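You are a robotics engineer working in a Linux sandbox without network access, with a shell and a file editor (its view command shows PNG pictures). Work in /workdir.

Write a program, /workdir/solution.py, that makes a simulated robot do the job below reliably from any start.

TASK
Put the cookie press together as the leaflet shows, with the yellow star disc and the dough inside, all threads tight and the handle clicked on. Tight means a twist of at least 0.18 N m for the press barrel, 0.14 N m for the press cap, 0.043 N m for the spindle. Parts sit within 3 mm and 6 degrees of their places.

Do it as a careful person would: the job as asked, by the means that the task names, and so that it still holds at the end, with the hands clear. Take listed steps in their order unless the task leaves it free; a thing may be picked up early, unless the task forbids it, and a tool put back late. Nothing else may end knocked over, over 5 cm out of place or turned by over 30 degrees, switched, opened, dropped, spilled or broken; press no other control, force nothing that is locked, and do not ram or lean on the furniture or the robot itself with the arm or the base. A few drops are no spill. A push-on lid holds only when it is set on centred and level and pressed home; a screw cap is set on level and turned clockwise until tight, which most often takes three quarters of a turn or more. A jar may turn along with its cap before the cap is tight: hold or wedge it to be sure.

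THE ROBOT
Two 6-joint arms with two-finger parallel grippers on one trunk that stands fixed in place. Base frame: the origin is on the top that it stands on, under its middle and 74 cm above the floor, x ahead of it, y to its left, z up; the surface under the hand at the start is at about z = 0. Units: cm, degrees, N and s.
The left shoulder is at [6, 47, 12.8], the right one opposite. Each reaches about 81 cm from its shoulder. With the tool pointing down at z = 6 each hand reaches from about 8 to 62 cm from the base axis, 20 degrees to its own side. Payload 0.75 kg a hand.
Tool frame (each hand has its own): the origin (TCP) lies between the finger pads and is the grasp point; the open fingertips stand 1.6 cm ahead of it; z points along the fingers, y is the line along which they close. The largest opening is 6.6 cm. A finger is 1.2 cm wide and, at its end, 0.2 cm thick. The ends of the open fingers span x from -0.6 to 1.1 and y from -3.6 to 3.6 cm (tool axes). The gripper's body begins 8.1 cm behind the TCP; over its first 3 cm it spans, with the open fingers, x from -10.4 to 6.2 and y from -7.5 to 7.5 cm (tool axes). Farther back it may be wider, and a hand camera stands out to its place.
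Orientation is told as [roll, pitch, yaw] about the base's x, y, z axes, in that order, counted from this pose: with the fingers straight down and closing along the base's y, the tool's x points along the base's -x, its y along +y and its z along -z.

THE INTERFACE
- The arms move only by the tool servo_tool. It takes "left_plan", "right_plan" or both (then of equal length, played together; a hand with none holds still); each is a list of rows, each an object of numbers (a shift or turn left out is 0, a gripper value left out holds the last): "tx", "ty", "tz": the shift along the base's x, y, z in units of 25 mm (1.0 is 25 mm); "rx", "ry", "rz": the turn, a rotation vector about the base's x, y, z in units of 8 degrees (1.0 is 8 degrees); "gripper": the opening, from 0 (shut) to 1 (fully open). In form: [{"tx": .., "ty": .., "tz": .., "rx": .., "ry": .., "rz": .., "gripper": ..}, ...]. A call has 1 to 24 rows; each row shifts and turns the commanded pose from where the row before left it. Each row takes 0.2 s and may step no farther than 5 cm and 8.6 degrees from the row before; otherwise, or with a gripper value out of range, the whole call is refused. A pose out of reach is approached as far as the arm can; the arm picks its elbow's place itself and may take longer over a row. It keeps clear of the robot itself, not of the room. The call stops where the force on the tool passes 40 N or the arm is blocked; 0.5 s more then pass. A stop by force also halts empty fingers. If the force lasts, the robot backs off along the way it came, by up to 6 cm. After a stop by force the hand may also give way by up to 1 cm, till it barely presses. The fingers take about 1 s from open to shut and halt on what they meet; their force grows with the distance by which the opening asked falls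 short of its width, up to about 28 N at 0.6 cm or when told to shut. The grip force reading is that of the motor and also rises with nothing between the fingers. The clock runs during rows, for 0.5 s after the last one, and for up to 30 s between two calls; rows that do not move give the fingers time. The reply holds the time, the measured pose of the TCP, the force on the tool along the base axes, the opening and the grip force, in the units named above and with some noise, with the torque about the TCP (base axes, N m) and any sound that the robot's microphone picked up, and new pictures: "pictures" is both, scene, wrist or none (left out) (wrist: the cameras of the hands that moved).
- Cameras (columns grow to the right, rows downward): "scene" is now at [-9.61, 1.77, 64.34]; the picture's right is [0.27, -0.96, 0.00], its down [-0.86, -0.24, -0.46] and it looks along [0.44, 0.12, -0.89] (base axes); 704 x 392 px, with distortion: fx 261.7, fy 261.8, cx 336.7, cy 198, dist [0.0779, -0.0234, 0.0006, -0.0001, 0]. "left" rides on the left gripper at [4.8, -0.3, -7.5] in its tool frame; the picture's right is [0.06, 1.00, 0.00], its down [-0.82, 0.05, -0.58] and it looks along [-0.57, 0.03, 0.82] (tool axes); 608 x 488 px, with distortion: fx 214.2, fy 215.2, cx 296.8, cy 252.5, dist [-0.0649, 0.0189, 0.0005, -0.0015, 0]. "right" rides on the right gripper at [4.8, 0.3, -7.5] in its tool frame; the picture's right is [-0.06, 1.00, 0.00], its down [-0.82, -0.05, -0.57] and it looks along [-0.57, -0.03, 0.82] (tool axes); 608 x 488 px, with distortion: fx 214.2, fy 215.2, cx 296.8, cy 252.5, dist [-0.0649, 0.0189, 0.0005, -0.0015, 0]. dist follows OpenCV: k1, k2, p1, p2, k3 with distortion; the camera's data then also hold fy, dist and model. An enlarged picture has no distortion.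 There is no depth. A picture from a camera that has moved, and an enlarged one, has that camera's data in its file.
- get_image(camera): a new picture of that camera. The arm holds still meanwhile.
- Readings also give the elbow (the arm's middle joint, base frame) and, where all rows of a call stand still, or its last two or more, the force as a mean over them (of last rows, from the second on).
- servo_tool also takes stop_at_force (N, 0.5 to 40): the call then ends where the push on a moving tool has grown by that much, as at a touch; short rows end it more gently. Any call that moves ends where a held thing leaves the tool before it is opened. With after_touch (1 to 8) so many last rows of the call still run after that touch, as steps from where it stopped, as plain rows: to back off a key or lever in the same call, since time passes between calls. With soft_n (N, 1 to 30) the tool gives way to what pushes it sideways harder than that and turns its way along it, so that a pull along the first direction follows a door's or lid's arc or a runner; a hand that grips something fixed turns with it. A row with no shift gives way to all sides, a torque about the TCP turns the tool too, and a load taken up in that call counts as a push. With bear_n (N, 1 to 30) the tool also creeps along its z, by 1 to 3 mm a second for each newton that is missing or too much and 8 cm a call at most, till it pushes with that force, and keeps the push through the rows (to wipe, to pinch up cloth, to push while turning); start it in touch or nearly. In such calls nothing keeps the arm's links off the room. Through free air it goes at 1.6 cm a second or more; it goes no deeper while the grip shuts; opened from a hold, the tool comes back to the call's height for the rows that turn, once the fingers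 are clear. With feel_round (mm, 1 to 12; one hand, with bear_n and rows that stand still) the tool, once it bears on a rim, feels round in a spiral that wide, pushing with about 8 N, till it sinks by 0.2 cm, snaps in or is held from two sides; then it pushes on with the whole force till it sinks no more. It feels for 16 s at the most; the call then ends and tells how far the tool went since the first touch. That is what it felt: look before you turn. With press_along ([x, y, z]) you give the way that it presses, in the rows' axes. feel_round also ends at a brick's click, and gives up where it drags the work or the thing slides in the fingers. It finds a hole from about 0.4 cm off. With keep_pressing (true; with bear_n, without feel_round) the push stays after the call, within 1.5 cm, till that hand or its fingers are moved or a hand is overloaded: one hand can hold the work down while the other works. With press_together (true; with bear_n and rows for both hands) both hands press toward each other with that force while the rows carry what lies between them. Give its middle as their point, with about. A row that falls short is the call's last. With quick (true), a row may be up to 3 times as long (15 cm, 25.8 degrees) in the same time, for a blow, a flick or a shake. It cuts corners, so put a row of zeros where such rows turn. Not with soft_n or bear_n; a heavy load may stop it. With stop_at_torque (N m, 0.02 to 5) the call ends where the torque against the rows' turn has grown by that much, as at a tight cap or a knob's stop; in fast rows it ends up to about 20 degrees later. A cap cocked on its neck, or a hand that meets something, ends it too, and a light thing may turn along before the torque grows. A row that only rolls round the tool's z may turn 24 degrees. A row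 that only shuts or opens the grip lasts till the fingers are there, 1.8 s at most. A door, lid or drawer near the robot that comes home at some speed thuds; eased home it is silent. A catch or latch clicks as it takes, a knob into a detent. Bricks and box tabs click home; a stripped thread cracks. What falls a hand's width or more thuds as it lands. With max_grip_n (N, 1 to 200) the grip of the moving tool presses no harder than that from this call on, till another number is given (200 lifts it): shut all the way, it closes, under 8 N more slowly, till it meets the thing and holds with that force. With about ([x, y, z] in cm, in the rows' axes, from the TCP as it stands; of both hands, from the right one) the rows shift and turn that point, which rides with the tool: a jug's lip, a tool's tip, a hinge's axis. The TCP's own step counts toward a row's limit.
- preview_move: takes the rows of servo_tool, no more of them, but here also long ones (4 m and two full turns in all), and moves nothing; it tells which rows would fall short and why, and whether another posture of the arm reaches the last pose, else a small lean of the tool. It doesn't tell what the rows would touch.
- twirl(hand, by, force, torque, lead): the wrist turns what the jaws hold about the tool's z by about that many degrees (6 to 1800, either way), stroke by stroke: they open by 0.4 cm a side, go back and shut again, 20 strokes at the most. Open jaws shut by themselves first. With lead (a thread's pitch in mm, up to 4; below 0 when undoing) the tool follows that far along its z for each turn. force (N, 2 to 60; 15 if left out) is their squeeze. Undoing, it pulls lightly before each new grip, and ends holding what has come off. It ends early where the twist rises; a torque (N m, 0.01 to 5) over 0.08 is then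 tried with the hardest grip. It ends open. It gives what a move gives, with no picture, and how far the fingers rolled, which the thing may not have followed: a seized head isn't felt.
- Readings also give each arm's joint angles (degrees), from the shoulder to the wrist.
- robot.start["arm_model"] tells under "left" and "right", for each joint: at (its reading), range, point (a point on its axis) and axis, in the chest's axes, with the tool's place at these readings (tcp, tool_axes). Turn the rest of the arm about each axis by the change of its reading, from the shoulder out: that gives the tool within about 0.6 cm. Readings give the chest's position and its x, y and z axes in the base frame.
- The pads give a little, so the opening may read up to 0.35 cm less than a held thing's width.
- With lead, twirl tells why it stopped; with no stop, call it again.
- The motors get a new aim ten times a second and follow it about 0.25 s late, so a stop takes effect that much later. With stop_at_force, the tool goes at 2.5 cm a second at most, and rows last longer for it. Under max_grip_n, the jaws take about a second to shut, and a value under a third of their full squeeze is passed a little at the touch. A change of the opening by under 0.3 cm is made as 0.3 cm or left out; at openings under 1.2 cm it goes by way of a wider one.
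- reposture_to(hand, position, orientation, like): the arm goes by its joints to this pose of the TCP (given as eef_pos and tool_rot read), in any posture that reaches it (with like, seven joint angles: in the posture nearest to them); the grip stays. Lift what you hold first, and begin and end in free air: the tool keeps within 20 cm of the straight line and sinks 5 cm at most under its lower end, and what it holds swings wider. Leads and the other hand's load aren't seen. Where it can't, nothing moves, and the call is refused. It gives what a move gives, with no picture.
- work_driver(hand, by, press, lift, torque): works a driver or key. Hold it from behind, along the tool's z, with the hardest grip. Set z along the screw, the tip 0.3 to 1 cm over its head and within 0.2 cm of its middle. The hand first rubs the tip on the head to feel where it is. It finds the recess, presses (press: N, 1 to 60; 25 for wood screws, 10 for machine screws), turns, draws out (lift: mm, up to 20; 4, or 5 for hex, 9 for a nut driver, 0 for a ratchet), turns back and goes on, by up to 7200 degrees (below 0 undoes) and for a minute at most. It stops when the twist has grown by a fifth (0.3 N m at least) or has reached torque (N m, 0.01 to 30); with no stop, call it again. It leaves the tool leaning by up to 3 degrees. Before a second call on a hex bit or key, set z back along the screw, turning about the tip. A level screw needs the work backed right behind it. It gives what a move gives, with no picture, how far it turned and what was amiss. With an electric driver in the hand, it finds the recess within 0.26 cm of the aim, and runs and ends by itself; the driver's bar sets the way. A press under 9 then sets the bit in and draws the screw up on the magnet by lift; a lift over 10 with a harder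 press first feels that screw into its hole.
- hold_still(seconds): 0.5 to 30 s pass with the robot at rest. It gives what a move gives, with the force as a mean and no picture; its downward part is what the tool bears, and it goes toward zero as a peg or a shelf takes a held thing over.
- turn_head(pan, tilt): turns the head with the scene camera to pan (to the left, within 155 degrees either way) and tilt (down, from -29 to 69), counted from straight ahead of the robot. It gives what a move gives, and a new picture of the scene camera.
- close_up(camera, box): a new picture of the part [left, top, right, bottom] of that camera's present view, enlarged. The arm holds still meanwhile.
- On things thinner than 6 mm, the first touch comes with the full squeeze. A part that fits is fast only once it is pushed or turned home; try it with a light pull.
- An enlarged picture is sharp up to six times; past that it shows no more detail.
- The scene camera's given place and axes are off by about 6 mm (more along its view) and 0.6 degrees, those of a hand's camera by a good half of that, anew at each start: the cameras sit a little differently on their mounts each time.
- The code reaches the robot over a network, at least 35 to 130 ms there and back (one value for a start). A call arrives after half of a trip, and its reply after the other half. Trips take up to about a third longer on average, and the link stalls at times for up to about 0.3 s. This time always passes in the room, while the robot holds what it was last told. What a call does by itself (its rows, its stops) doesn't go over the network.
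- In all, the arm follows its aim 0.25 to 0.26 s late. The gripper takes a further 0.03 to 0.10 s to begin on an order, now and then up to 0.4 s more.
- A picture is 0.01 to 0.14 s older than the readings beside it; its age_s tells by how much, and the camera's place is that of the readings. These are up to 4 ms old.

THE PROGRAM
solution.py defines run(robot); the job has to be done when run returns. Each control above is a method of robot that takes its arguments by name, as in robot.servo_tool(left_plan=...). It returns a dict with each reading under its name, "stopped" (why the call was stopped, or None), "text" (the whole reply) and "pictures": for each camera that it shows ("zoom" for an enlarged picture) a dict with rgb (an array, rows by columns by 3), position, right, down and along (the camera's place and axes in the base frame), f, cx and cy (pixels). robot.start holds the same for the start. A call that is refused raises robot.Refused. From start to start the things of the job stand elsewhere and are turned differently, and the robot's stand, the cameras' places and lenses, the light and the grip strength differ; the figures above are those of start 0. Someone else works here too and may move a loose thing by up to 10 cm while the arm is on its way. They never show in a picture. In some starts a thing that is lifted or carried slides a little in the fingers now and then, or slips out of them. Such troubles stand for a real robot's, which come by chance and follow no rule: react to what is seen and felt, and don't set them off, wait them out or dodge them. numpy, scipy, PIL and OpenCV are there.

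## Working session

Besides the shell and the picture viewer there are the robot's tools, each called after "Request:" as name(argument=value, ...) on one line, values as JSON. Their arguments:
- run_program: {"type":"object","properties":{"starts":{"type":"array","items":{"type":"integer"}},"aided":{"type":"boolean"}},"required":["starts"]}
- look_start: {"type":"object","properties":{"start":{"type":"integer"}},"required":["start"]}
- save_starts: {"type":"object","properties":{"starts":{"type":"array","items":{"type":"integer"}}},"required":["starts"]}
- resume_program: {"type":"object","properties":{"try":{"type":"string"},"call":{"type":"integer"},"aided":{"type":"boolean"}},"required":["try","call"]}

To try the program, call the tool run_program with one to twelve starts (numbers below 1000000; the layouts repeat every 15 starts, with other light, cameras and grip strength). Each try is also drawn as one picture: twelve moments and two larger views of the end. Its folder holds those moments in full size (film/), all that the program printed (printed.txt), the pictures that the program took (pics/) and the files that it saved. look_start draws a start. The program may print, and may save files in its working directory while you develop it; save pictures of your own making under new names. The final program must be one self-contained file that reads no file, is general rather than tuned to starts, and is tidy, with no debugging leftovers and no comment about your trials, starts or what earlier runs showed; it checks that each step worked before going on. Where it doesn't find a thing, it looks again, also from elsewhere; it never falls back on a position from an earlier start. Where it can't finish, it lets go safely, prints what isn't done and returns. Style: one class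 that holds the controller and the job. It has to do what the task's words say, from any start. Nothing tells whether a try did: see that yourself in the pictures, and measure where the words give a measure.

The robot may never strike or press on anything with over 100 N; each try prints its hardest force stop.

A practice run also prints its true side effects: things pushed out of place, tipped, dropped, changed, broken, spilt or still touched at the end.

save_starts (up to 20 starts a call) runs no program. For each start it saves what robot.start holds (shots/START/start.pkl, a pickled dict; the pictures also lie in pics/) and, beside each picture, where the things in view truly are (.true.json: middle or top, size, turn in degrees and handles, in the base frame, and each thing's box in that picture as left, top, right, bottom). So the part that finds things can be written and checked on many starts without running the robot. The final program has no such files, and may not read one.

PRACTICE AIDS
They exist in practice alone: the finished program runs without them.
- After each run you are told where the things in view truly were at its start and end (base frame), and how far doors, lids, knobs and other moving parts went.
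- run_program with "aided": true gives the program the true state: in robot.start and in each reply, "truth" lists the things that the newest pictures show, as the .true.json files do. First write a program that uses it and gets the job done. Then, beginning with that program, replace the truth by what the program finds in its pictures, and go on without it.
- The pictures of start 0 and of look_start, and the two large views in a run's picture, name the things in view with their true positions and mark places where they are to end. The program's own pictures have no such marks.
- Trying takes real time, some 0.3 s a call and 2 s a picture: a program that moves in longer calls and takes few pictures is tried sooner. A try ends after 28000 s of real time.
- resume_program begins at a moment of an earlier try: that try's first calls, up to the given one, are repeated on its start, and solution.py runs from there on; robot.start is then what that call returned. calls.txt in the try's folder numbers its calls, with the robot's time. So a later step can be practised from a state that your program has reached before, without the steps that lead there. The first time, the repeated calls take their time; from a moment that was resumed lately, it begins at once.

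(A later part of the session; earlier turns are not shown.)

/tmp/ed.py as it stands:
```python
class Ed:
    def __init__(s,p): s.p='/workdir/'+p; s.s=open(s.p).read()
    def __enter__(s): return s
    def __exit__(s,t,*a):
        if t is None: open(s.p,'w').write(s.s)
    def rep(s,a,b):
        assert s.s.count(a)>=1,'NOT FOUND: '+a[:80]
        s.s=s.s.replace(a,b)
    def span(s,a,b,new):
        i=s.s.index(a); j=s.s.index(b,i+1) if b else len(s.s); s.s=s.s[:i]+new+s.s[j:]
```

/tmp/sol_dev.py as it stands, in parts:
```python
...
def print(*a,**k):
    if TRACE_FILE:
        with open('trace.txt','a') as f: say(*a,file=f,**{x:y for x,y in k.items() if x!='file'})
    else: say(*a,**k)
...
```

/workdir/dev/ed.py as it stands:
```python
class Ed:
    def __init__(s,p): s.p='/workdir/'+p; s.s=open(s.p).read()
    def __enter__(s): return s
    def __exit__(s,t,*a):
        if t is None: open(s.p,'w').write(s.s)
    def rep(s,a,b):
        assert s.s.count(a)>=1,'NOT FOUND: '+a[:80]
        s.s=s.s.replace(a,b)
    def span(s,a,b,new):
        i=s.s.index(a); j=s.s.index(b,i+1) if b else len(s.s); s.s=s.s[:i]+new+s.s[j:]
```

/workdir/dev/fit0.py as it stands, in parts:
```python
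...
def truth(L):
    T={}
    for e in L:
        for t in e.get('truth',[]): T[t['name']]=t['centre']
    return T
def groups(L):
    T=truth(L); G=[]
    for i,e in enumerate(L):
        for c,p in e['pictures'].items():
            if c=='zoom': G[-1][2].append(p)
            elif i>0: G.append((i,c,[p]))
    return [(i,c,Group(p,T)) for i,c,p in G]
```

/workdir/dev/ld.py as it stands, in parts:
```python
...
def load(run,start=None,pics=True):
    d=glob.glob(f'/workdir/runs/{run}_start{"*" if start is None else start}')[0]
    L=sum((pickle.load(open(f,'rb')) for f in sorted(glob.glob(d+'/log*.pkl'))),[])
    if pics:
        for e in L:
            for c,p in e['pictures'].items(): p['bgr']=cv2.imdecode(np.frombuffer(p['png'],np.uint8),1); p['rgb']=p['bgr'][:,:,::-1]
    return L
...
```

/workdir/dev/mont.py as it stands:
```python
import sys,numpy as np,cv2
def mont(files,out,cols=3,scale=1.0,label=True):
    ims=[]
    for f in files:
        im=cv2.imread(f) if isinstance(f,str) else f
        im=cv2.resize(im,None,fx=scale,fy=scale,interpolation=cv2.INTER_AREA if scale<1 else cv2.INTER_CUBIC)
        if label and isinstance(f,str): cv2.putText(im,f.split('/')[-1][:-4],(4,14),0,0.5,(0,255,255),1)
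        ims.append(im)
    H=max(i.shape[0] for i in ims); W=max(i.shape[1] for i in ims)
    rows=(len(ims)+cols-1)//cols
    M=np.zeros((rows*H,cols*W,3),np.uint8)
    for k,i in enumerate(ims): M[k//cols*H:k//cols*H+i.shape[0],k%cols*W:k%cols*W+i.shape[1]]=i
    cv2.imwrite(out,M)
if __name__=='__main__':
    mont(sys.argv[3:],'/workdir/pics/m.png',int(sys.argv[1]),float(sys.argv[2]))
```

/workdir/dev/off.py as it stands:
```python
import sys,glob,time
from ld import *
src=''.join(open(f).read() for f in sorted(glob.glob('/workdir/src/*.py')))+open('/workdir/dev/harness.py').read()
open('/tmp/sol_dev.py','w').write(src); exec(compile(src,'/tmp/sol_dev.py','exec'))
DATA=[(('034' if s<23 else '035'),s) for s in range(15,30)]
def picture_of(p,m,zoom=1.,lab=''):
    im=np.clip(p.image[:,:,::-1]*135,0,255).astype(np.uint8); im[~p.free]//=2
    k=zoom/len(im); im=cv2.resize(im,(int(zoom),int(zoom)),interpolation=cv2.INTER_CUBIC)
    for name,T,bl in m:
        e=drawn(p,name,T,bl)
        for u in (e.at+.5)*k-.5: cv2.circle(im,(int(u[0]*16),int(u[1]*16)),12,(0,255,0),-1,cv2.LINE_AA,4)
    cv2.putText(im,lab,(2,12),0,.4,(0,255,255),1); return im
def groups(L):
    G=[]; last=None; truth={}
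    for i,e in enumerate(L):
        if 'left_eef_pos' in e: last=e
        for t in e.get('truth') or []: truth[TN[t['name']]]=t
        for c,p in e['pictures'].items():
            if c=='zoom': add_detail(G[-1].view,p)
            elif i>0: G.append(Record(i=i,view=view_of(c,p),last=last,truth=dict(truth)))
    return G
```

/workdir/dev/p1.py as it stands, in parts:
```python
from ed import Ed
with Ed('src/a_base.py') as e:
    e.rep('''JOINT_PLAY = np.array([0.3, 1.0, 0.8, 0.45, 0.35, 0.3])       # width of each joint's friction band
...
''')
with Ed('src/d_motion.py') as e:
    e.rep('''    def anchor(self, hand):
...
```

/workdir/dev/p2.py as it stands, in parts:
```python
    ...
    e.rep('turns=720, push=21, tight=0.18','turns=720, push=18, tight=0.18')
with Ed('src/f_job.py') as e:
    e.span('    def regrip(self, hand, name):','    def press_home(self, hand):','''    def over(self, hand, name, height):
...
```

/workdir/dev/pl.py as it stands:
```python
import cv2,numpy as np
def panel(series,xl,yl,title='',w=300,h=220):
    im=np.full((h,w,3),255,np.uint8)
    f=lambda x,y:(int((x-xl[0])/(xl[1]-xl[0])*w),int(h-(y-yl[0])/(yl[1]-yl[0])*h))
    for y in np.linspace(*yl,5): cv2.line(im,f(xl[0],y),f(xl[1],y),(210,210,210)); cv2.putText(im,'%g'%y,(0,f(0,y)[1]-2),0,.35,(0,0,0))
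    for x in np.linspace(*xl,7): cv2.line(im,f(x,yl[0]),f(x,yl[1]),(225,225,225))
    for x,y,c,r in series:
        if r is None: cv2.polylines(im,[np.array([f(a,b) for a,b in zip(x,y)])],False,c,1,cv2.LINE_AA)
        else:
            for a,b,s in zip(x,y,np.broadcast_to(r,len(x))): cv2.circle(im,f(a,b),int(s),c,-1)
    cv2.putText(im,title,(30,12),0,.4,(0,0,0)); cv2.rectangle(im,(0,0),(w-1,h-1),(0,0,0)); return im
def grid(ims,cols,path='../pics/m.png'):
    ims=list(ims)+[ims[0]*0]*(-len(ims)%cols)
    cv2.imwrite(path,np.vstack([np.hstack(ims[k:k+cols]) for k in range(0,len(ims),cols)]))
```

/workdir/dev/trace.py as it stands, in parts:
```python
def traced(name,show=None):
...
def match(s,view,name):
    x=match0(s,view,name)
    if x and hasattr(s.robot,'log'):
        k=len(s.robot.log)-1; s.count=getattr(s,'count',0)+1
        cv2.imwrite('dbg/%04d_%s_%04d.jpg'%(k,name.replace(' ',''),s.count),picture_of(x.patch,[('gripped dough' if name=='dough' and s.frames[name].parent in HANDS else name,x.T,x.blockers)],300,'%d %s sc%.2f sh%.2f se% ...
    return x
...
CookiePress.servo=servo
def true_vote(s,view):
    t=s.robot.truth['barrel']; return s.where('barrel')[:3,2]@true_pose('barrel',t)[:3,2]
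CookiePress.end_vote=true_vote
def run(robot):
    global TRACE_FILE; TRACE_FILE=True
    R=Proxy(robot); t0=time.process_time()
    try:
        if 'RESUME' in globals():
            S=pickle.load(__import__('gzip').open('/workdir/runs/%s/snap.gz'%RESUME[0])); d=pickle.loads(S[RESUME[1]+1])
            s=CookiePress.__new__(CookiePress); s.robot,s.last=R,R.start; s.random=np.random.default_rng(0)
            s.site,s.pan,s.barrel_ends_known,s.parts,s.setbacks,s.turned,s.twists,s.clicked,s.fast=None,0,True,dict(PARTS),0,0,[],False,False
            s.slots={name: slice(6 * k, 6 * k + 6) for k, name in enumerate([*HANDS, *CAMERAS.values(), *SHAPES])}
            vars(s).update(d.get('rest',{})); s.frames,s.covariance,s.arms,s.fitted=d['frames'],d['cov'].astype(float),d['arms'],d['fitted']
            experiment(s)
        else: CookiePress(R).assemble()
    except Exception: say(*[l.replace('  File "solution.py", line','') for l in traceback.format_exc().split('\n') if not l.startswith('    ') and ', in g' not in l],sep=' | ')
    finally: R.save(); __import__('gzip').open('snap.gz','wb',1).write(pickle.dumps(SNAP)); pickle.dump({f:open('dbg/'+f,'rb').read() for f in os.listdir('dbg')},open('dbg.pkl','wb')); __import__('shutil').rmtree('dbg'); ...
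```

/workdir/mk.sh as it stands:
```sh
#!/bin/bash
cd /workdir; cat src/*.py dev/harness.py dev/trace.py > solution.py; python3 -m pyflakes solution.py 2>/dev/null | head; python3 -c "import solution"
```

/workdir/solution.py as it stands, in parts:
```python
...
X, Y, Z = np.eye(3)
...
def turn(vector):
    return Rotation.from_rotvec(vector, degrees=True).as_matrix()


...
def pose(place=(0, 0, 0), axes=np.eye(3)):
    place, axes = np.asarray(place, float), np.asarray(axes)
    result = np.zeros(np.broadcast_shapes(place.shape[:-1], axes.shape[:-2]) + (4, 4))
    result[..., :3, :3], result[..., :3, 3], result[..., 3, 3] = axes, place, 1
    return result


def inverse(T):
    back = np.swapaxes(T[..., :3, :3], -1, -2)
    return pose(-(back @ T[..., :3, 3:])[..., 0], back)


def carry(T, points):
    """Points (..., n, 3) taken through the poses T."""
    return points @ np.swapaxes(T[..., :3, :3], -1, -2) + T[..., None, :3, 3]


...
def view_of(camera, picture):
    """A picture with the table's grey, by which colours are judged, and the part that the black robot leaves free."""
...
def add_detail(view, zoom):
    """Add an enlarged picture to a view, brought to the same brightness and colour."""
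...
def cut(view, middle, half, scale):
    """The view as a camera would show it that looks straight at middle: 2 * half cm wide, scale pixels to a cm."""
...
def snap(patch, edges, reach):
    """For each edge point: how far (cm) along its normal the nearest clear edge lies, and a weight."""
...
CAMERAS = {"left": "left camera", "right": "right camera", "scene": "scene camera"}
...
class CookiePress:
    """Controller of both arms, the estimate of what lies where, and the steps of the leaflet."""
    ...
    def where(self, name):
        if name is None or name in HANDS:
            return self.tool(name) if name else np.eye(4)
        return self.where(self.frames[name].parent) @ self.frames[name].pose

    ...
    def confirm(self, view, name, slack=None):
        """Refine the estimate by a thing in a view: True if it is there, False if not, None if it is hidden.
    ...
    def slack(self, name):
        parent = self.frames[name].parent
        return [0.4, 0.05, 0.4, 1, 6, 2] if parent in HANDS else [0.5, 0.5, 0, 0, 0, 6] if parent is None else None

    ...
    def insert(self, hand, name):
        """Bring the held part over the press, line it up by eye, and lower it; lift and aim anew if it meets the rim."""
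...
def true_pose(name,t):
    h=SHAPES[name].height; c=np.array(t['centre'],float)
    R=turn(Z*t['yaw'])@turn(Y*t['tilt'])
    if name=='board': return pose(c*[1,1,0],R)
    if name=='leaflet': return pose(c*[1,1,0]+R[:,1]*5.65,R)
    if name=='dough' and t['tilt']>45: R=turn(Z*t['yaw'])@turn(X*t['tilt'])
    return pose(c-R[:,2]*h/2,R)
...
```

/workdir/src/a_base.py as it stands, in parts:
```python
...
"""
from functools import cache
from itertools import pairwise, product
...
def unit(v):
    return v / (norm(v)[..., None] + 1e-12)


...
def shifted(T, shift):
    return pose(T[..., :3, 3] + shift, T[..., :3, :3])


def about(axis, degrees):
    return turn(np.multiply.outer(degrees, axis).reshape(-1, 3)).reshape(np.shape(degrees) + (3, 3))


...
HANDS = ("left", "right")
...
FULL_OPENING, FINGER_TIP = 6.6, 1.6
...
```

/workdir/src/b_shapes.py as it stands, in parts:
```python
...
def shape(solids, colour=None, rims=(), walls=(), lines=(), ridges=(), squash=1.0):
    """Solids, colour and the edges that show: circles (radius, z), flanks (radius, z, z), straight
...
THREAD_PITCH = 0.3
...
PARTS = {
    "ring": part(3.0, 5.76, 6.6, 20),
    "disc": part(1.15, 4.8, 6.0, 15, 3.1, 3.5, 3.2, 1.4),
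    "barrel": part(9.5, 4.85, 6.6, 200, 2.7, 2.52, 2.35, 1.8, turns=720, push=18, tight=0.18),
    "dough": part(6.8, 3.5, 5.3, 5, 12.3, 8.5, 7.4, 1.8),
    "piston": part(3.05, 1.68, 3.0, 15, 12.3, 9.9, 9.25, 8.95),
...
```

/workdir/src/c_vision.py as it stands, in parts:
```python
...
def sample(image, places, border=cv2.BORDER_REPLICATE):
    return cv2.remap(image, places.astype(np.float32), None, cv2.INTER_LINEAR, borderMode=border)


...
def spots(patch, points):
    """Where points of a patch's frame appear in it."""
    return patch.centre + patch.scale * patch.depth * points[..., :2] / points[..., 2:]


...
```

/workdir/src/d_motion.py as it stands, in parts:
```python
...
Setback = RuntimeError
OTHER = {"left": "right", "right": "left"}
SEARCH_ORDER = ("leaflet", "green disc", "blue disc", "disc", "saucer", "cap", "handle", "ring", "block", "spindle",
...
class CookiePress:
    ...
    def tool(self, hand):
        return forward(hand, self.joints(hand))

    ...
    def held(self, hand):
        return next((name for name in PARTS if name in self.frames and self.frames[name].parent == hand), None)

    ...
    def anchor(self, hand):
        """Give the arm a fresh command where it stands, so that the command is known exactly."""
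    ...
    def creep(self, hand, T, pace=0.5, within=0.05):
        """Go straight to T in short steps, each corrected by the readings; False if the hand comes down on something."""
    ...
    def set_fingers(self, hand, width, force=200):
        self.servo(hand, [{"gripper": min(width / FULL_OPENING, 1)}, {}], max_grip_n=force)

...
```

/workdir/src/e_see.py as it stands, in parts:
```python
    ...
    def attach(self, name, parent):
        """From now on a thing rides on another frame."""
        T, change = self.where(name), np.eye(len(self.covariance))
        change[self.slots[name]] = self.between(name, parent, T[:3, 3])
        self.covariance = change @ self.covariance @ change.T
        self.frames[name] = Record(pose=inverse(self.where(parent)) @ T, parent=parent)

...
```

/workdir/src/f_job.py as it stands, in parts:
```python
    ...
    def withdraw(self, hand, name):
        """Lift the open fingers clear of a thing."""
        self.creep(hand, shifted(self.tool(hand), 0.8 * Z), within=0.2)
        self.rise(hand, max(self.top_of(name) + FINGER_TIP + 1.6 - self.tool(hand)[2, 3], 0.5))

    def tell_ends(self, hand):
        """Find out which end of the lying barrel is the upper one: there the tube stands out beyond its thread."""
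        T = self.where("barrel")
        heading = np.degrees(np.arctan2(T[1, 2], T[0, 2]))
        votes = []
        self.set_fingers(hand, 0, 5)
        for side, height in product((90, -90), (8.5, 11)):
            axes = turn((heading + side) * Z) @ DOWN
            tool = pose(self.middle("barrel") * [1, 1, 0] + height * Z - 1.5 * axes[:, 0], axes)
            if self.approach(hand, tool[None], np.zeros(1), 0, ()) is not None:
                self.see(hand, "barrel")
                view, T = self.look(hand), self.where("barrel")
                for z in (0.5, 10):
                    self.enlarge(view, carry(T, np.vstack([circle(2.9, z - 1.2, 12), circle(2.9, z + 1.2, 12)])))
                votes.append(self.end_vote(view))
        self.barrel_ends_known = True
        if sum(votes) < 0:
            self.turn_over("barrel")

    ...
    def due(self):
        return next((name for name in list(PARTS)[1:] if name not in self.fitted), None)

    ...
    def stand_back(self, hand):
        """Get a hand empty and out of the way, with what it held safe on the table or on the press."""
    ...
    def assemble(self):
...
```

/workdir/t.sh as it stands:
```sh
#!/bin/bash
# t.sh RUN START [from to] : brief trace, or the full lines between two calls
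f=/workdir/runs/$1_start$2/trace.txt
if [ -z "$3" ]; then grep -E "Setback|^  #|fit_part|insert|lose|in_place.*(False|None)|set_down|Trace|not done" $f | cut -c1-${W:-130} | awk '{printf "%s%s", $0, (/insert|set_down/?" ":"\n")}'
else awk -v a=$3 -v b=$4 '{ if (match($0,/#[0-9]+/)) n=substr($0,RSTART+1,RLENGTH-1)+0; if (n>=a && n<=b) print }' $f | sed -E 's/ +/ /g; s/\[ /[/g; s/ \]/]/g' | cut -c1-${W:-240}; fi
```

```bash
cd /workdir/dev && cat ld.py rp.py | head -70; cat > ends.py <<'E'
# collect end zooms: (run,start,index of get_image)
import glob,re,pickle,numpy as np
from ld import load
out=[]
for d in sorted(glob.glob('../runs/04[234]*')):
    run,st=re.match(r'.*/(\d+)_start(\d+)',d).groups()
    try: L=load(run,st,False)
    except Exception: continue
    n=[e['name'] for e in L]
    idx=[i+2 for i in range(len(L)) if n[i:i+5]==['get_image','close_up','get_image','close_up','close_up'] and L[i]['kw']['camera']!='scene']
    if idx: print(run,st,idx)
E
python3 ends.py
```

```text
import sys,glob,pickle,cv2,numpy as np
sys.path.insert(0,'/workdir/dev')
from mont import mont
def load(run,start=None,pics=True):
    d=glob.glob(f'/workdir/runs/{run}_start{"*" if start is None else start}')[0]
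    L=sum((pickle.load(open(f,'rb')) for f in sorted(glob.glob(d+'/log*.pkl'))),[])
    if pics:
        for e in L:
            for c,p in e['pictures'].items(): p['bgr']=cv2.imdecode(np.frombuffer(p['png'],np.uint8),1); p['rgb']=p['bgr'][:,:,::-1]
    return L
if __name__=='__main__':
    run,start,cols,sc=sys.argv[1:5]; sel=sys.argv[5:]; L=load(run,start); ims=[]
    for i,e in enumerate(L):
        for c,p in e['pictures'].items():
            if str(i) in sel or c in sel or f'{i}{c[0]}' in sel:
                im=p['bgr'].copy(); cv2.putText(im,str(i),(5,25),0,.8,(0,255,255),2); ims.append(im)
    if not sel: print([(i,c,p['rgb'].shape[:2],round(p['f'])) for i,e in enumerate(L) for c,p in e['pictures'].items()])
    else: mont(ims,'/workdir/pics/m.png',int(cols),float(sc))
# replay a logged run through the present src; c=replay(run,start,upto) stops before call upto
from off import *
class Stop(Exception): pass
class Replay:
    Refused=type('Refused',(Exception,),{})
    def __init__(s,L,upto): s.L=L; s.start=L[0]; s.i=0; s.upto=upto; s.truth={}
    def __getattr__(s,name):
        def f(**kw):
            s.i+=1
            if s.i>=s.upto: raise Stop()
            e=s.L[s.i]
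            if e['name']!=name: print('diverged at',s.i,e['name'],name); raise Stop()
            for t in e.get('truth') or []: s.truth[TN[t['name']]]=t
            if 'refused' in e: raise s.Refused(e['refused'])
            return e
        return f
def errs(c,*names): return ' '.join('%s %s'%(n,c.middle(n)-c.robot.truth[n]['centre']) for n in names)
042 2 [144, 151]
042 5 [234, 241, 249, 256]
043 3 [151, 158, 166, 173]
044 30 [251, 258, 266, 273]
044 31 [223, 230, 238, 245]
044 34 [203, 210, 218, 225]
044 36 [208, 215]
```

```bash
cd /workdir/dev && cat > ends.py <<'E'
# collect end views into ends/RUN_START_i.pkl : view, barrel pose in the camera, true sign
import glob,re,pickle,gzip,os,sys,numpy as np,cv2
sys.path.insert(0,'..')
import solution as S
from ld import load
os.makedirs('ends',exist_ok=True)
for d in sorted(glob.glob('../runs/%s*'%sys.argv[1])):
    run,st=re.match(r'.*/(\d+)_start(\d+)',d).groups()
    try: L=load(run,st,False); SN=pickle.load(gzip.open(d+'/snap.gz'))
    except Exception: continue
    n=[e['name'] for e in L]
    for i in [i for i in range(len(L)) if n[i:i+5]==['get_image','close_up','get_image','close_up','close_up'] and L[i]['kw']['camera']!='scene' and i in SN]:
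        x=pickle.loads(SN[i]); s=S.CookiePress.__new__(S.CookiePress)
        s.slots={name: slice(6 * k, 6 * k + 6) for k, name in enumerate([*S.HANDS, *S.CAMERAS.values(), *S.SHAPES])}
        s.frames,s.covariance,s.arms,s.last,s.robot=x['frames'],x['cov'].astype(float),x['arms'],x['last'],None
        h=L[i]['kw']['camera']
        def pic(k):
            p=dict(next(iter(L[k]['pictures'].values()))); p['rgb']=cv2.imdecode(np.frombuffer(p['png'],np.uint8),1)[:,:,::-1]; return p
        v=S.view_of(h,pic(i)); S.add_detail(v,pic(i+1)); ok=s.confirm(v,'barrel',s.slack('barrel'))
        t=[t for e in L[:i+1] for t in e.get('truth') or [] if t['name']=='press barrel']
        if not t: continue
        sign=s.where('barrel')[:3,2]@S.true_pose('barrel',t[-1])[:3,2]
        pickle.dump(dict(hand=h,pics=[next(iter(L[k]['pictures'].values())) for k in(i+2,i+3,i+4)],cam=s.where(S.CAMERAS[h]),T=s.where('barrel'),sign=sign),open('ends/%s_%s_%d.pkl'%(run,st,i),'wb'))
        print(run,st,i,ok,round(sign,2),end=' | ')
E
python3 ends.py '04[234]'; cat > endv.py <<'E'
import glob,pickle,sys,numpy as np,cv2
sys.path.insert(0,'..')
import solution as S
from solution import *
def get(f):
    d=pickle.load(open(f,'rb'))
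    for p in d['pics']: p['rgb']=cv2.imdecode(np.frombuffer(p['png'],np.uint8),1)[:,:,::-1]
    v=S.view_of(d['hand'],d['pics'][0])
    for p in d['pics'][1:]: S.add_detail(v,p)
    T=d['T']
    if d['sign']<0: T=T@pose(10.5*Z,turn(180*X))
    return v,d['cam'],T
if __name__=='__main__':
    rows=[]
    for f in sys.argv[1:]:
        v,cam,T=get(f); r=[]
        for z in(0.3,10.2):
            p=cut(v,carry(inverse(cam)@T,z*Z[None])[0],3.4,46)
            r.append(np.clip((p.image[:,:,::-1]-np.median(p.image))*330+120,0,255).astype(np.uint8))
        rows.append(np.vstack(r))
    cv2.imwrite('../pics/m.png',np.hstack(rows))
E
python3 endv.py ends/042_2_142.pkl ends/044_30_249.pkl ends/044_31_221.pkl ends/044_34_201.pkl ends/044_36_206.pkl
```

```text
042 2 142 True 1.0 | 042 2 149 True 1.0 | 042 5 232 True -1.0 | 042 5 239 True -1.0 | 042 5 247 True -1.0 | 042 5 254 True -1.0 | 043 3 149 True 1.0 | 043 3 156 True 1.0 | 043 3 164 True 1.0 | 043 3 171 True 1.0 | 044 30 249 True -1.0 | 044 30 256 True -1.0 | 044 30 264 True -1.0 | 044 30 271 True -1.0 | 044 31 221 True -1.0 | 044 31 228 True -1.0 | 044 31 236 True -1.0 | 044 31 243 True -1.0 | 044 34 201 True -1.0 | 044 34 208 True -1.0 | 044 34 216 True -1.0 | 044 34 223 True -1.0 | 044 36 206 True -1.0 | 044 36 213 True -1.0 | 
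```

View /workdir/pics/m.png

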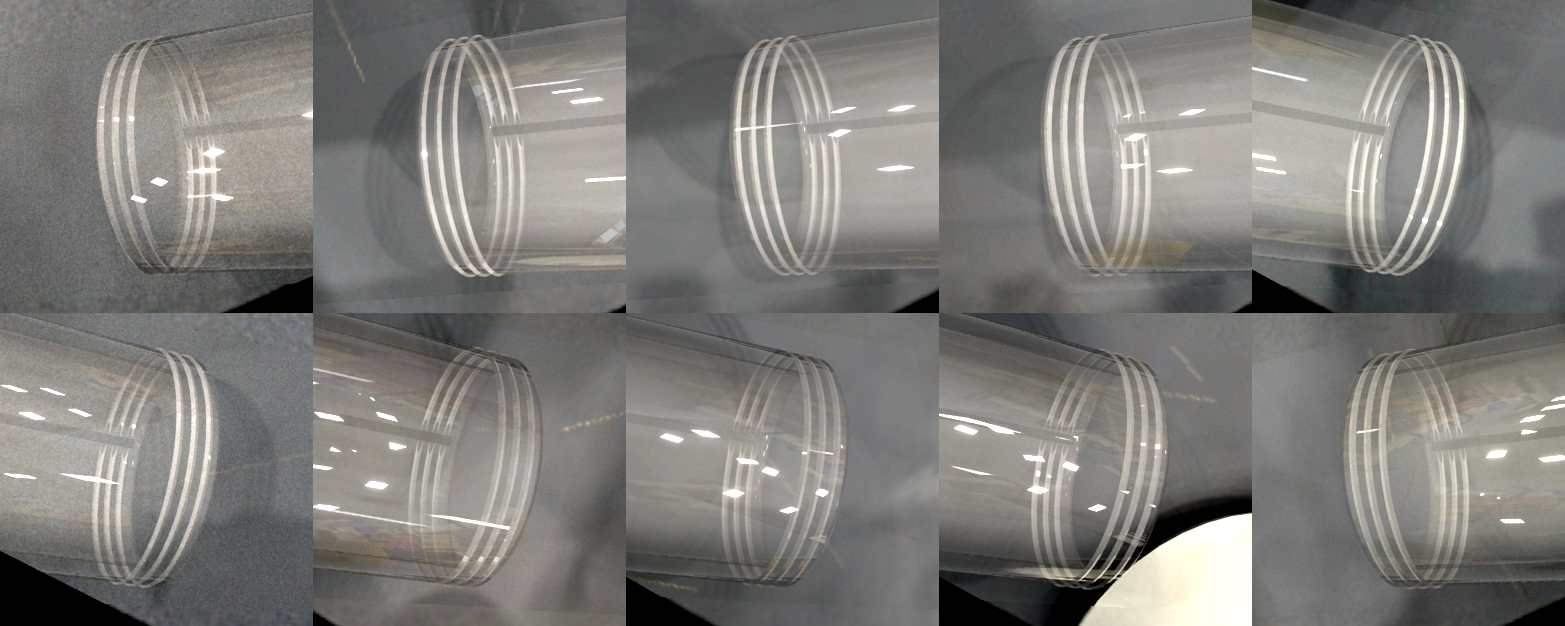

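```bash
cd /workdir/dev && cat > endp.py <<'E'
from endv import *
from pl import *
def strips(v,cam,T,far):
    """unrolled strips (angle x outward distance from outer ring) for both ends"""
    B=inverse(cam)@T; eye=inverse(B)[:3,3]; a0=np.arctan2(eye[1],eye[0])+np.pi*far
    out=[]
    for z,way in((0.2,-1),(10.2,1)):
        ang=a0+np.radians(np.linspace(-1,1,120)*(65 if far else 50))
        t=np.arange(-1.1,1.1,0.01)
        P=np.stack(np.broadcast_arrays(2.49*np.cos(ang)[:,None],2.49*np.sin(ang)[:,None],z+way*t),-1)
        p=cut(v,carry(B,z*Z[None])[0],4,70)
        out.append(sample(p.image,spots(p,carry(inverse(p.frame)@B,P))).mean(2))
    return t,out
def aligned(t,s):
    s=s.reshape(20,-1,s.shape[1]).mean(1)
    comb=lambda x: sum(np.exp(-((x-c)/0.05)**2/2) for c in(-.6,-.3,0))-.75*sum(np.exp(-((x-c)/0.05)**2/2) for c in(-.75,-.45,-.15,.15))
    sh=np.arange(-.4,.4,.005); R=s@np.array([comb(t-k) for k in sh]).T
    k0=sh[np.median(R,0).argmax()]; k=sh[(R-9*(abs(sh-k0)>.13)).argmax(1)]
    x=np.arange(20); w=np.ones(20)
    for _ in range(3): f=np.polyval(np.polyfit(x,k,2,w=w),x); w=1/(1+((f-k)/.02)**2)
    return np.array([np.interp(t+a,t,r) for a,r in zip(f,s)]),k0
if __name__=='__main__':
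    ims=[]; D={}
    for f in sorted(glob.glob('ends/*.pkl')):
        v,cam,T=get(f)
        for far in(0,1):
            t,ss=strips(v,cam,T,far); pr=[]
            for s in ss:
                a,k0=aligned(t,s); d=np.median(a[:,4:]-a[:,:-4],0); pr.append(d)
            D.setdefault((f.split('_')[1],far),[]).append(pr)
    for far in(0,1):
      for k in D:
        if k[1]==far: ims.append(panel([(t[2:-2],d,c,None) for pr in D[k] for d,c in zip(pr,((255,0,0),(0,0,255)))],(-.1,.8),(-.06,.06),str(k),330,200))
      ims.append(ims[0]*0)
    grid(ims,4)
E
python3 endp.py
```

```text
(no output)
```

View /workdir/pics/m.png

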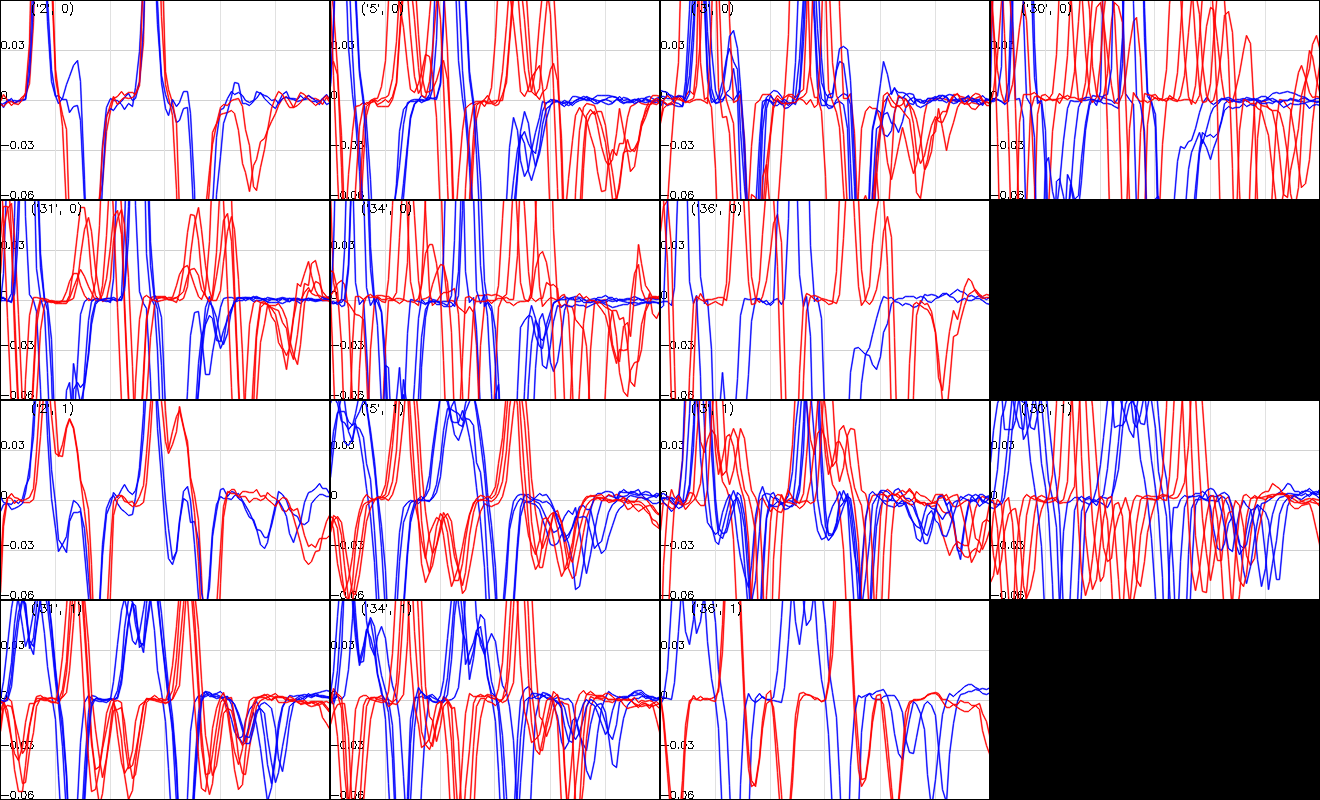

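```bash
cd /workdir/dev && sed -i 's/np.arange(-1.1,1.1,0.01)/np.arange(-1.5,1.3,0.01)/; s/(-.1,.8),(-.06,.06)/(0,.6),(-.06,.06)/' endp.py && python3 endp.py
```

```text
(no output)
```

View /workdir/pics/m.png

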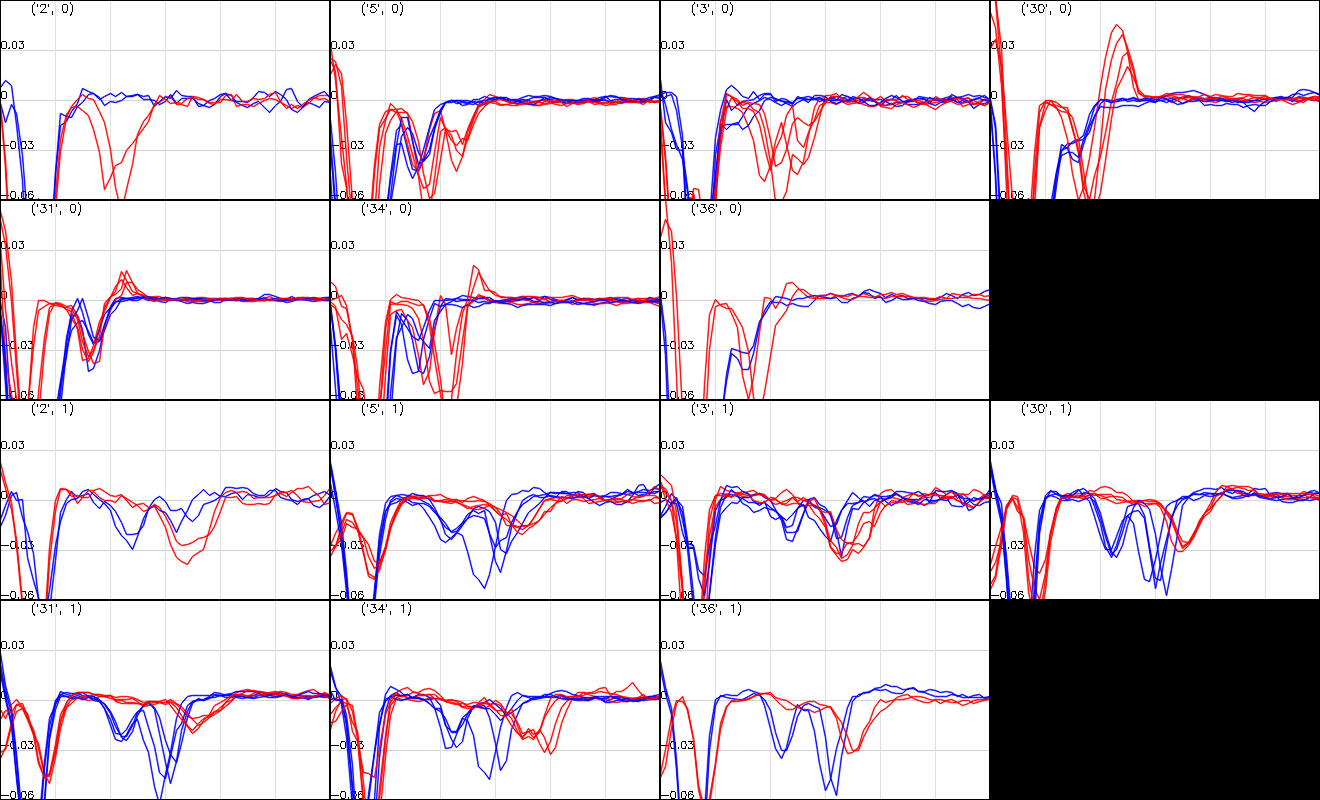

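```bash
cd /workdir/dev && cat > p3.py <<'E'
from ed import Ed
with Ed('src/c_vision.py') as e:
    e.s=e.s.rstrip('\n')+'''


def lip(view, T, z, way):
    """How far the clear barrel at T (camera frame) seems to reach beyond its last thread ring at z, one way along
    its axis: the mean over its near and its far wall."""
    patch = cut(view, carry(T, z * Z[None])[0], 4, 70)
    along, slips, bands = np.arange(-1.5, 1.3, 0.01), np.arange(-0.4, 0.4, 0.005), np.arange(20)
    comb = sum(weight * np.exp(-200 * (along[:, None] - slips + THREAD_PITCH * (k - 1) / 2) ** 2)
               for k, weight in enumerate((-3, 4, -3, 4, -3, 4, -3)))
    reaches = []
    for middle, half in ((0, 50), (180, 65)):
        arc = about(Z, middle + np.linspace(-half, half, 6 * len(bands))) @ unit(inverse(T)[:3, 3] * [1, 1, 0]) * 2.49
        wall = carry(inverse(patch.frame) @ T, arc[:, None] + np.outer(z + way * along, Z))
        strips = sample(patch.image, spots(patch, wall)).reshape(len(bands), 6, -1, 3).mean((1, 3))
        rings = strips @ comb
        slip = slips[np.where(np.abs(slips - slips[np.median(rings, 0).argmax()]) < 0.13, rings, -np.inf).argmax(1)]
        smooth = slip
        for _ in range(3):
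            smooth = np.polyval(np.polyfit(bands, slip, 2, w=1 / (1 + ((smooth - slip) / 0.02) ** 2)), bands)
        beyond = np.arange(0.11, 0.48, 0.01)
        profiles = np.array([np.interp(beyond + shift, along, strip) for shift, strip in zip(smooth, strips)])
        steps = np.median(profiles[:, 4:] - profiles[:, :-4], 0) ** 2
        steps[0] += 0.001
        reaches.append(np.average(beyond[2:-2], weights=steps))
    return np.mean(reaches)

'''
with Ed('src/f_job.py') as e:
    e.rep('''                votes.append(self.end_vote(view))
''','''                T = inverse(self.where(CAMERAS[hand])) @ T
                votes.append(np.clip(lip(view, T, 10.2, 1) - lip(view, T, 0.2, -1), -0.06, 0.06))
''')
with Ed('dev/trace.py') as e:
    e.span('def true_vote','def run(robot)','''def show_ends(s,r,h):
    t=s.robot.truth.get('barrel')
    return 'ends %s'%(np.round(LIPS[-8:],2)) + (' WRONG END' if t and s.where('barrel')[:3,2]@true_pose('barrel',t)[:3,2]<0 else '')
LIPS=[]; lip0=lip
def lip(*a):
    LIPS.append(lip0(*a)); return LIPS[-1]
traced('tell_ends',show_ends)
''')
E
python3 p3.py; cd ..; ./mk.sh; cd dev; cat > endt.py <<'E'
from endv import *
last=None
for f in sorted(glob.glob('ends/%s*.pkl'%(sys.argv[1] if len(sys.argv)>1 else ''))):
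    v,cam,T=get(f); B=inverse(cam)@T; k=f.split('_')[:2]
    if k!=last: print('\n',k,end=' '); last=k
    print('%.3f'%(lip(v,B,10.2,1)-lip(v,B,.2,-1)),end=' ')
E
python3 endt.py; sed -i 's/"Setback|/"Setback|WRONG|/' ../t.sh
```

```text
 ['ends/042', '2'] 0.060 0.073 
 ['ends/042', '5'] 0.006 0.012 0.011 0.028 
 ['ends/043', '3'] 0.064 0.079 0.070 0.063 
 ['ends/044', '30'] 0.037 0.045 0.027 0.040 
 ['ends/044', '31'] -0.014 -0.015 -0.006 -0.002 
 ['ends/044', '34'] 0.044 0.056 0.068 0.072 
 ['ends/044', '36'] 0.015 0.030 
```

```bash
cd /workdir; sed -i 's/steps\[0\] += 0.001/steps[0] += 0.001 * (middle == 0)/' src/c_vision.py; ./mk.sh; cd dev; python3 endt.py; sed -i 's/return np.mean(reaches)/return reaches[1]/' ../solution.py; python3 endt.py; sed -i 's/return reaches\[1\]/return reaches[0]/' ../solution.py; python3 endt.py; cd ..; ./mk.sh
```

```text
 ['ends/042', '2'] 0.058 0.070 
 ['ends/042', '5'] 0.039 0.048 0.042 0.050 
 ['ends/043', '3'] 0.060 0.072 0.062 0.061 
 ['ends/044', '30'] 0.059 0.067 0.047 0.052 
 ['ends/044', '31'] 0.036 0.043 0.027 0.031 
 ['ends/044', '34'] 0.054 0.072 0.078 0.080 
 ['ends/044', '36'] 0.031 0.045 
 ['ends/042', '2'] 0.081 0.072 
 ['ends/042', '5'] 0.048 0.074 0.056 0.071 
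 ['ends/043', '3'] 0.048 0.063 0.067 0.059 
 ['ends/044', '30'] 0.080 0.087 0.064 0.065 
 ['ends/044', '31'] 0.075 0.077 0.050 0.055 
 ['ends/044', '34'] 0.095 0.101 0.102 0.094 
 ['ends/044', '36'] 0.055 0.062 
 ['ends/042', '2'] 0.035 0.068 
 ['ends/042', '5'] 0.031 0.023 0.029 0.029 
 ['ends/043', '3'] 0.072 0.081 0.058 0.063 
 ['ends/044', '30'] 0.039 0.047 0.030 0.038 
 ['ends/044', '31'] -0.004 0.009 0.004 0.006 
 ['ends/044', '34'] 0.012 0.043 0.054 0.067 
 ['ends/044', '36'] 0.006 0.028 
```

```bash
cd /workdir/dev && cat > p4.py <<'E'
from ed import Ed
with Ed('src/c_vision.py') as e:
    e.rep('return np.mean(reaches)','return np.average(reaches, weights=(1, 2))')
with Ed('src/f_job.py') as e:
    e.s=e.s.rstrip('\n')+'''

    def give_up(self, reason):
        """Leave the hands empty, lowering a thing where it is if it has no better place, and say what is not done."""
        for hand in HANDS:
            with suppress(Setback):
                self.stand_back(hand)
            with suppress(Setback):
                if name := self.held(hand):
                    self.anchor(hand)
                    self.creep(hand, shifted(self.tool(hand), -self.where(name)[2, 3] * Z))
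                    self.attach(name, None)
                    self.set_fingers(hand, FULL_OPENING)
                    self.withdraw(hand, name)
        print(f"Stopped: {reason}. Not fitted: {', '.join(name for name in STEPS if name not in self.fitted) or 'nothing'}.")


def run(robot):
    press = CookiePress(robot)
    try:
        press.assemble()
    except Setback as setback:
        press.give_up(setback)
'''
    e.rep('list(PARTS)[1:]','STEPS')
with Ed('src/a_base.py') as e:
    e.rep('from functools','from contextlib import suppress\nfrom functools')
with Ed('src/d_motion.py') as e:
    e.rep('OTHER = {','STEPS = ("disc", "barrel", "dough", "piston", "cap", "spindle", "handle")\nOTHER = {')
E
python3 p4.py; cd ..; ./mk.sh
```

```text
(no output)
```

Request:
run_program(starts=[31,34,37,38,39], aided=true)

```text
start 31: the program ran to its end; ended at 975 s after 1015 calls; force stops 0; side effects: none; picture: runs/046_start31/film.png
truly, at the start (base frame, cm): press foot ring middle [22.8, -0.5, 1.4], turned -103.0 degrees; star disc middle [3.3, 24.2, 2.4], turned -88.0 degrees; dough log middle [35.5, 18.4, 3.6], turned -166.0 degrees; piston middle [1.1, -34.3, 1.4], turned -134.0 degrees; press barrel middle [26.0, 13.2, 2.5], turned 118.0 degrees; press cap middle [17.6, -20.9, 1.3], turned -20.0 degrees; spindle middle [7.9, -13.8, 5.8], turned -64.0 degrees; press handle middle [16.1, -33.0, 1.2], turned 69.0 degrees; leaflet middle [43.5, -19.8, 13.3], turned -90.0 degrees; dough saucer middle [20.5, 33.0, 0.4], turned -90.0 degrees; spindle block middle [7.9, -13.9, 1.8], turned -64.0 degrees; flower disc middle [5.7, 31.6, 2.4], turned -108.0 degrees; disc board middle [3.3, 24.2, 1.1], turned -108.0 degrees; ribbon disc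 middle [0.9, 16.8, 2.4], turned -68.0 degrees
truly, at the end (base frame, cm): press foot ring middle [13.8, -2.9, 1.4], turned 50.0 degrees; star disc middle [13.9, -2.8, 1.6], turned -19.0 degrees; dough log middle [13.7, -3.0, 5.4], turned 138.0 degrees; piston middle [13.7, -3.0, 10.3], turned 172.0 degrees; press barrel middle [13.8, -2.9, 7.0], turned 126.0 degrees; press cap middle [13.8, -2.9, 12.6], turned 114.0 degrees; spindle middle [13.8, -2.9, 17.6], turned 4.0 degrees; press handle middle [13.8, -2.9, 22.6], turned 100.0 degrees; dough saucer middle [20.5, 33.0, 0.4], turned -90.0 degrees; flower disc middle [5.7, 31.6, 2.4], turned -108.0 degrees; leaflet middle [43.5, -19.8, 13.3], turned -90.0 degrees; disc board middle [3.3, 24.2, 1.1], turned -108.0 degrees; ribbon disc middle [0.9, 16.8, 2.4], turned -68.0 degrees
cpu 106 calls 1016

start 34: the program ran to its end; ended at 1453 s after 1520 calls; force stops 0; side effects: none; picture: runs/046_start34/film.png
truly, at the start (base frame, cm): press foot ring middle [12.7, -7.3, 1.4], turned -158.0 degrees; star disc middle [1.3, 20.6, 2.4], turned -69.0 degrees; dough log middle [32.4, 16.0, 3.6], turned -49.0 degrees; piston middle [26.3, -13.9, 1.4], turned -57.0 degrees; press barrel middle [19.7, 19.6, 2.5], turned 114.0 degrees; press cap middle [4.4, -21.4, 1.3], turned 17.0 degrees; spindle middle [16.6, -23.0, 5.8], turned -64.0 degrees; press handle middle [21.2, -40.3, 1.2], turned 170.0 degrees; leaflet middle [48.3, -18.7, 13.3], turned -85.0 degrees; spindle block middle [16.6, -23.0, 1.8], turned -64.0 degrees; dough saucer middle [20.5, 33.0, 0.4], turned -90.0 degrees; ribbon disc middle [1.5, 12.8, 2.4], turned -49.0 degrees; disc board middle [1.3, 20.6, 1.1],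 turned -89.0 degrees; flower disc middle [1.1, 28.4, 2.4], turned -89.0 degrees
truly, at the end (base frame, cm): press foot ring middle [11.8, -3.2, 1.4], turned -38.0 degrees; star disc middle [11.9, -3.1, 1.6], turned 69.0 degrees; dough log middle [11.7, -3.1, 5.4], turned 126.0 degrees; piston middle [11.8, -3.2, 10.3], turned -157.0 degrees; press barrel middle [11.8, -3.2, 7.0], turned -170.0 degrees; press cap middle [11.8, -3.2, 12.6], turned -105.0 degrees; spindle middle [11.8, -3.2, 17.6], turned 41.0 degrees; press handle middle [11.8, -3.2, 22.6], turned -130.0 degrees; dough saucer middle [20.5, 33.0, 0.4], turned -90.0 degrees; spindle block middle [16.6, -23.0, 1.8], turned -64.0 degrees; flower disc middle [1.1, 28.4, 2.4], turned -89.0 degrees; disc board middle [1.3, 20.6, 1.1], turned -89.0 degrees; leaflet middle [48.3, -18.7, 13.3], turned -85.0 degrees
cpu 135 calls 1521

start 37: the program ran to its end; ended at 410 s after 417 calls; force stops 0; side effects: none; picture: runs/046_start37/film.png
truly, at the start (base frame, cm): press foot ring middle [21.6, -12.8, 1.4], turned 102.0 degrees; star disc middle [8.8, 17.6, 2.4], turned -66.0 degrees; dough log middle [26.9, 20.8, 3.6], turned -8.0 degrees; piston middle [24.5, -31.8, 1.4], turned 1.0 degrees; press barrel middle [31.9, 8.2, 2.5], turned -36.0 degrees; press cap middle [5.4, -28.8, 1.3], turned 80.0 degrees; spindle middle [9.3, -13.4, 5.8], turned -104.0 degrees; press handle middle [22.5, -40.7, 1.2], turned 9.0 degrees; leaflet middle [41.6, -31.3, 13.3], turned -85.0 degrees; ribbon disc middle [9.4, 9.8, 2.4], turned -46.0 degrees; dough saucer middle [20.5, 33.0, 0.4], turned -90.0 degrees; disc board middle [8.8, 17.6, 1.1], turned -86.0 degrees; flower disc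 middle [8.3, 25.4, 2.4], turned -86.0 degrees; spindle block middle [9.3, -13.4, 1.8], turned -104.0 degrees
truly, at the end (base frame, cm): press foot ring middle [12.1, -3.0, 1.4], turned 123.0 degrees; star disc middle [12.1, -3.0, 1.6], turned -63.0 degrees; dough log middle [26.9, 20.8, 3.6], turned -8.0 degrees; piston middle [24.5, -31.8, 1.4], turned 1.0 degrees; press barrel middle [32.3, 11.7, 2.5], turned 118.0 degrees; press cap middle [5.4, -28.8, 1.3], turned 80.0 degrees; spindle middle [9.3, -13.4, 5.8], turned -104.0 degrees; press handle middle [22.5, -40.7, 1.2], turned 9.0 degrees; ribbon disc middle [9.4, 9.8, 2.4], turned -46.0 degrees; disc board middle [8.8, 17.6, 1.1], turned -86.0 degrees; dough saucer middle [20.5, 33.0, 0.4], turned -90.0 degrees; flower disc middle [8.3, 25.4, 2.4], turned -86.0 degrees; leaflet middle [41.6, -31.3, 13.3], turned -85.0 degrees; spindle block middle [9.3, -13.4, 1.8], turned -104.0 degrees
Traceback (most recent call last): |  1858, in run |  1705, in assemble |  1697, in persist | RuntimeError: too many setbacks | 
cpu 88 calls 418

start 38: the program ran to its end; ended at 962 s after 973 calls; force stops 0; side effects: none; picture: runs/046_start38/film.png
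truly, at the start (base frame, cm): press foot ring middle [12.6, -2.1, 1.4], turned 27.0 degrees; star disc middle [2.0, 21.6, 2.4], turned -85.0 degrees; dough log middle [20.9, 30.5, 4.2], turned -116.0 degrees; piston middle [27.4, -0.7, 1.4], turned -130.0 degrees; press barrel middle [28.2, 11.2, 2.5], turned -64.0 degrees; press cap middle [4.0, -24.6, 1.3], turned -159.0 degrees; spindle middle [17.4, -13.6, 5.8], turned -63.0 degrees; press handle middle [24.2, -32.3, 1.2], turned -69.0 degrees; spindle block middle [17.4, -13.6, 1.8], turned -63.0 degrees; leaflet middle [47.7, -28.3, 13.3], turned -90.0 degrees; dough saucer middle [17.8, 32.1, 0.4], turned -70.0 degrees; flower disc middle [4.1, 29.2, 2.4], turned -105.0 degrees; disc board middle [2.0, 21.6, 1.1], turned -105.0 degrees; ribbon disc middle [-0.1, 14.1, 2.4], turned -65.0 degrees
truly, at the end (base frame, cm): press foot ring middle [11.7, -2.1, 1.4], turned -62.0 degrees; star disc middle [11.6, -2.0, 1.6], turned -153.0 degrees; dough log middle [11.6, -2.1, 5.4], turned -173.0 degrees; piston middle [11.6, -2.2, 10.3], turned 158.0 degrees; press barrel middle [11.7, -2.1, 7.0], turned 180.0 degrees; press cap middle [11.7, -2.1, 12.6], turned -2.0 degrees; spindle middle [11.7, -2.1, 17.6], turned 66.0 degrees; press handle middle [11.7, -2.1, 22.6], turned -21.0 degrees; dough saucer middle [17.8, 32.1, 0.4], turned -70.0 degrees; flower disc middle [4.1, 29.2, 2.4], turned -105.0 degrees; leaflet middle [47.7, -28.3, 13.3], turned -90.0 degrees; disc board middle [2.0, 21.6, 1.1], turned -105.0 degrees; spindle block middle [17.3, -13.7, 1.8], turned -63.0 degrees
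cpu 102 calls 974

start 39: the program ran to its end; ended at 1726 s after 1161 calls; force stops 1, the hardest at 41 N; side effects: press barrel is still touched; picture: runs/046_start39/film.png
truly, at the start (base frame, cm): press foot ring middle [17.1, -30.5, 1.4], turned 161.0 degrees; star disc middle [7.9, 15.6, 2.4], turned -69.0 degrees; dough log middle [19.8, 33.1, 4.2], turned 97.0 degrees; piston middle [16.7, -10.7, 1.4], turned -56.0 degrees; press barrel middle [22.3, 9.6, 2.5], turned 96.0 degrees; press cap middle [5.2, -12.0, 1.3], turned -129.0 degrees; spindle middle [29.4, -10.6, 5.8], turned -97.0 degrees; press handle middle [14.5, -1.8, 1.2], turned 63.0 degrees; leaflet middle [47.6, -21.8, 13.3], turned -96.0 degrees; spindle block middle [29.4, -10.6, 1.8], turned -97.0 degrees; ribbon disc middle [8.0, 7.8, 2.4], turned -49.0 degrees; disc board middle [7.9, 15.6, 1.1], turned -89.0 degrees; flower disc middle [7.8, 23.4, 2.4], turned -89.0 degrees; dough saucer middle [22.3, 35.7, 0.4], turned -50.0 degrees
truly, at the end (base frame, cm): press foot ring middle [29.8, 12.8, 1.4], turned 76.0 degrees; star disc middle [29.9, 12.9, 1.6], turned -59.0 degrees; dough log middle [19.8, 33.1, 4.2], turned 97.0 degrees; piston middle [16.7, -10.7, 1.4], turned -56.0 degrees; press barrel middle [20.4, 48.4, 28.1], turned -108.0 degrees; press cap middle [5.2, -12.0, 1.3], turned -129.0 degrees; spindle middle [29.4, -10.6, 5.8], turned -97.0 degrees; press handle middle [30.1, -21.6, 1.2], turned 31.0 degrees; dough saucer middle [22.3, 35.7, 0.4], turned -50.0 degrees; flower disc middle [7.8, 23.4, 2.4], turned -89.0 degrees; leaflet middle [47.6, -21.8, 13.3], turned -96.0 degrees; disc board middle [7.9, 15.6, 1.1], turned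 -89.0 degrees
Traceback (most recent call last): |  1858, in run |  1705, in assemble |  1697, in persist | RuntimeError: too many setbacks | 
cpu 712 calls 1162
```

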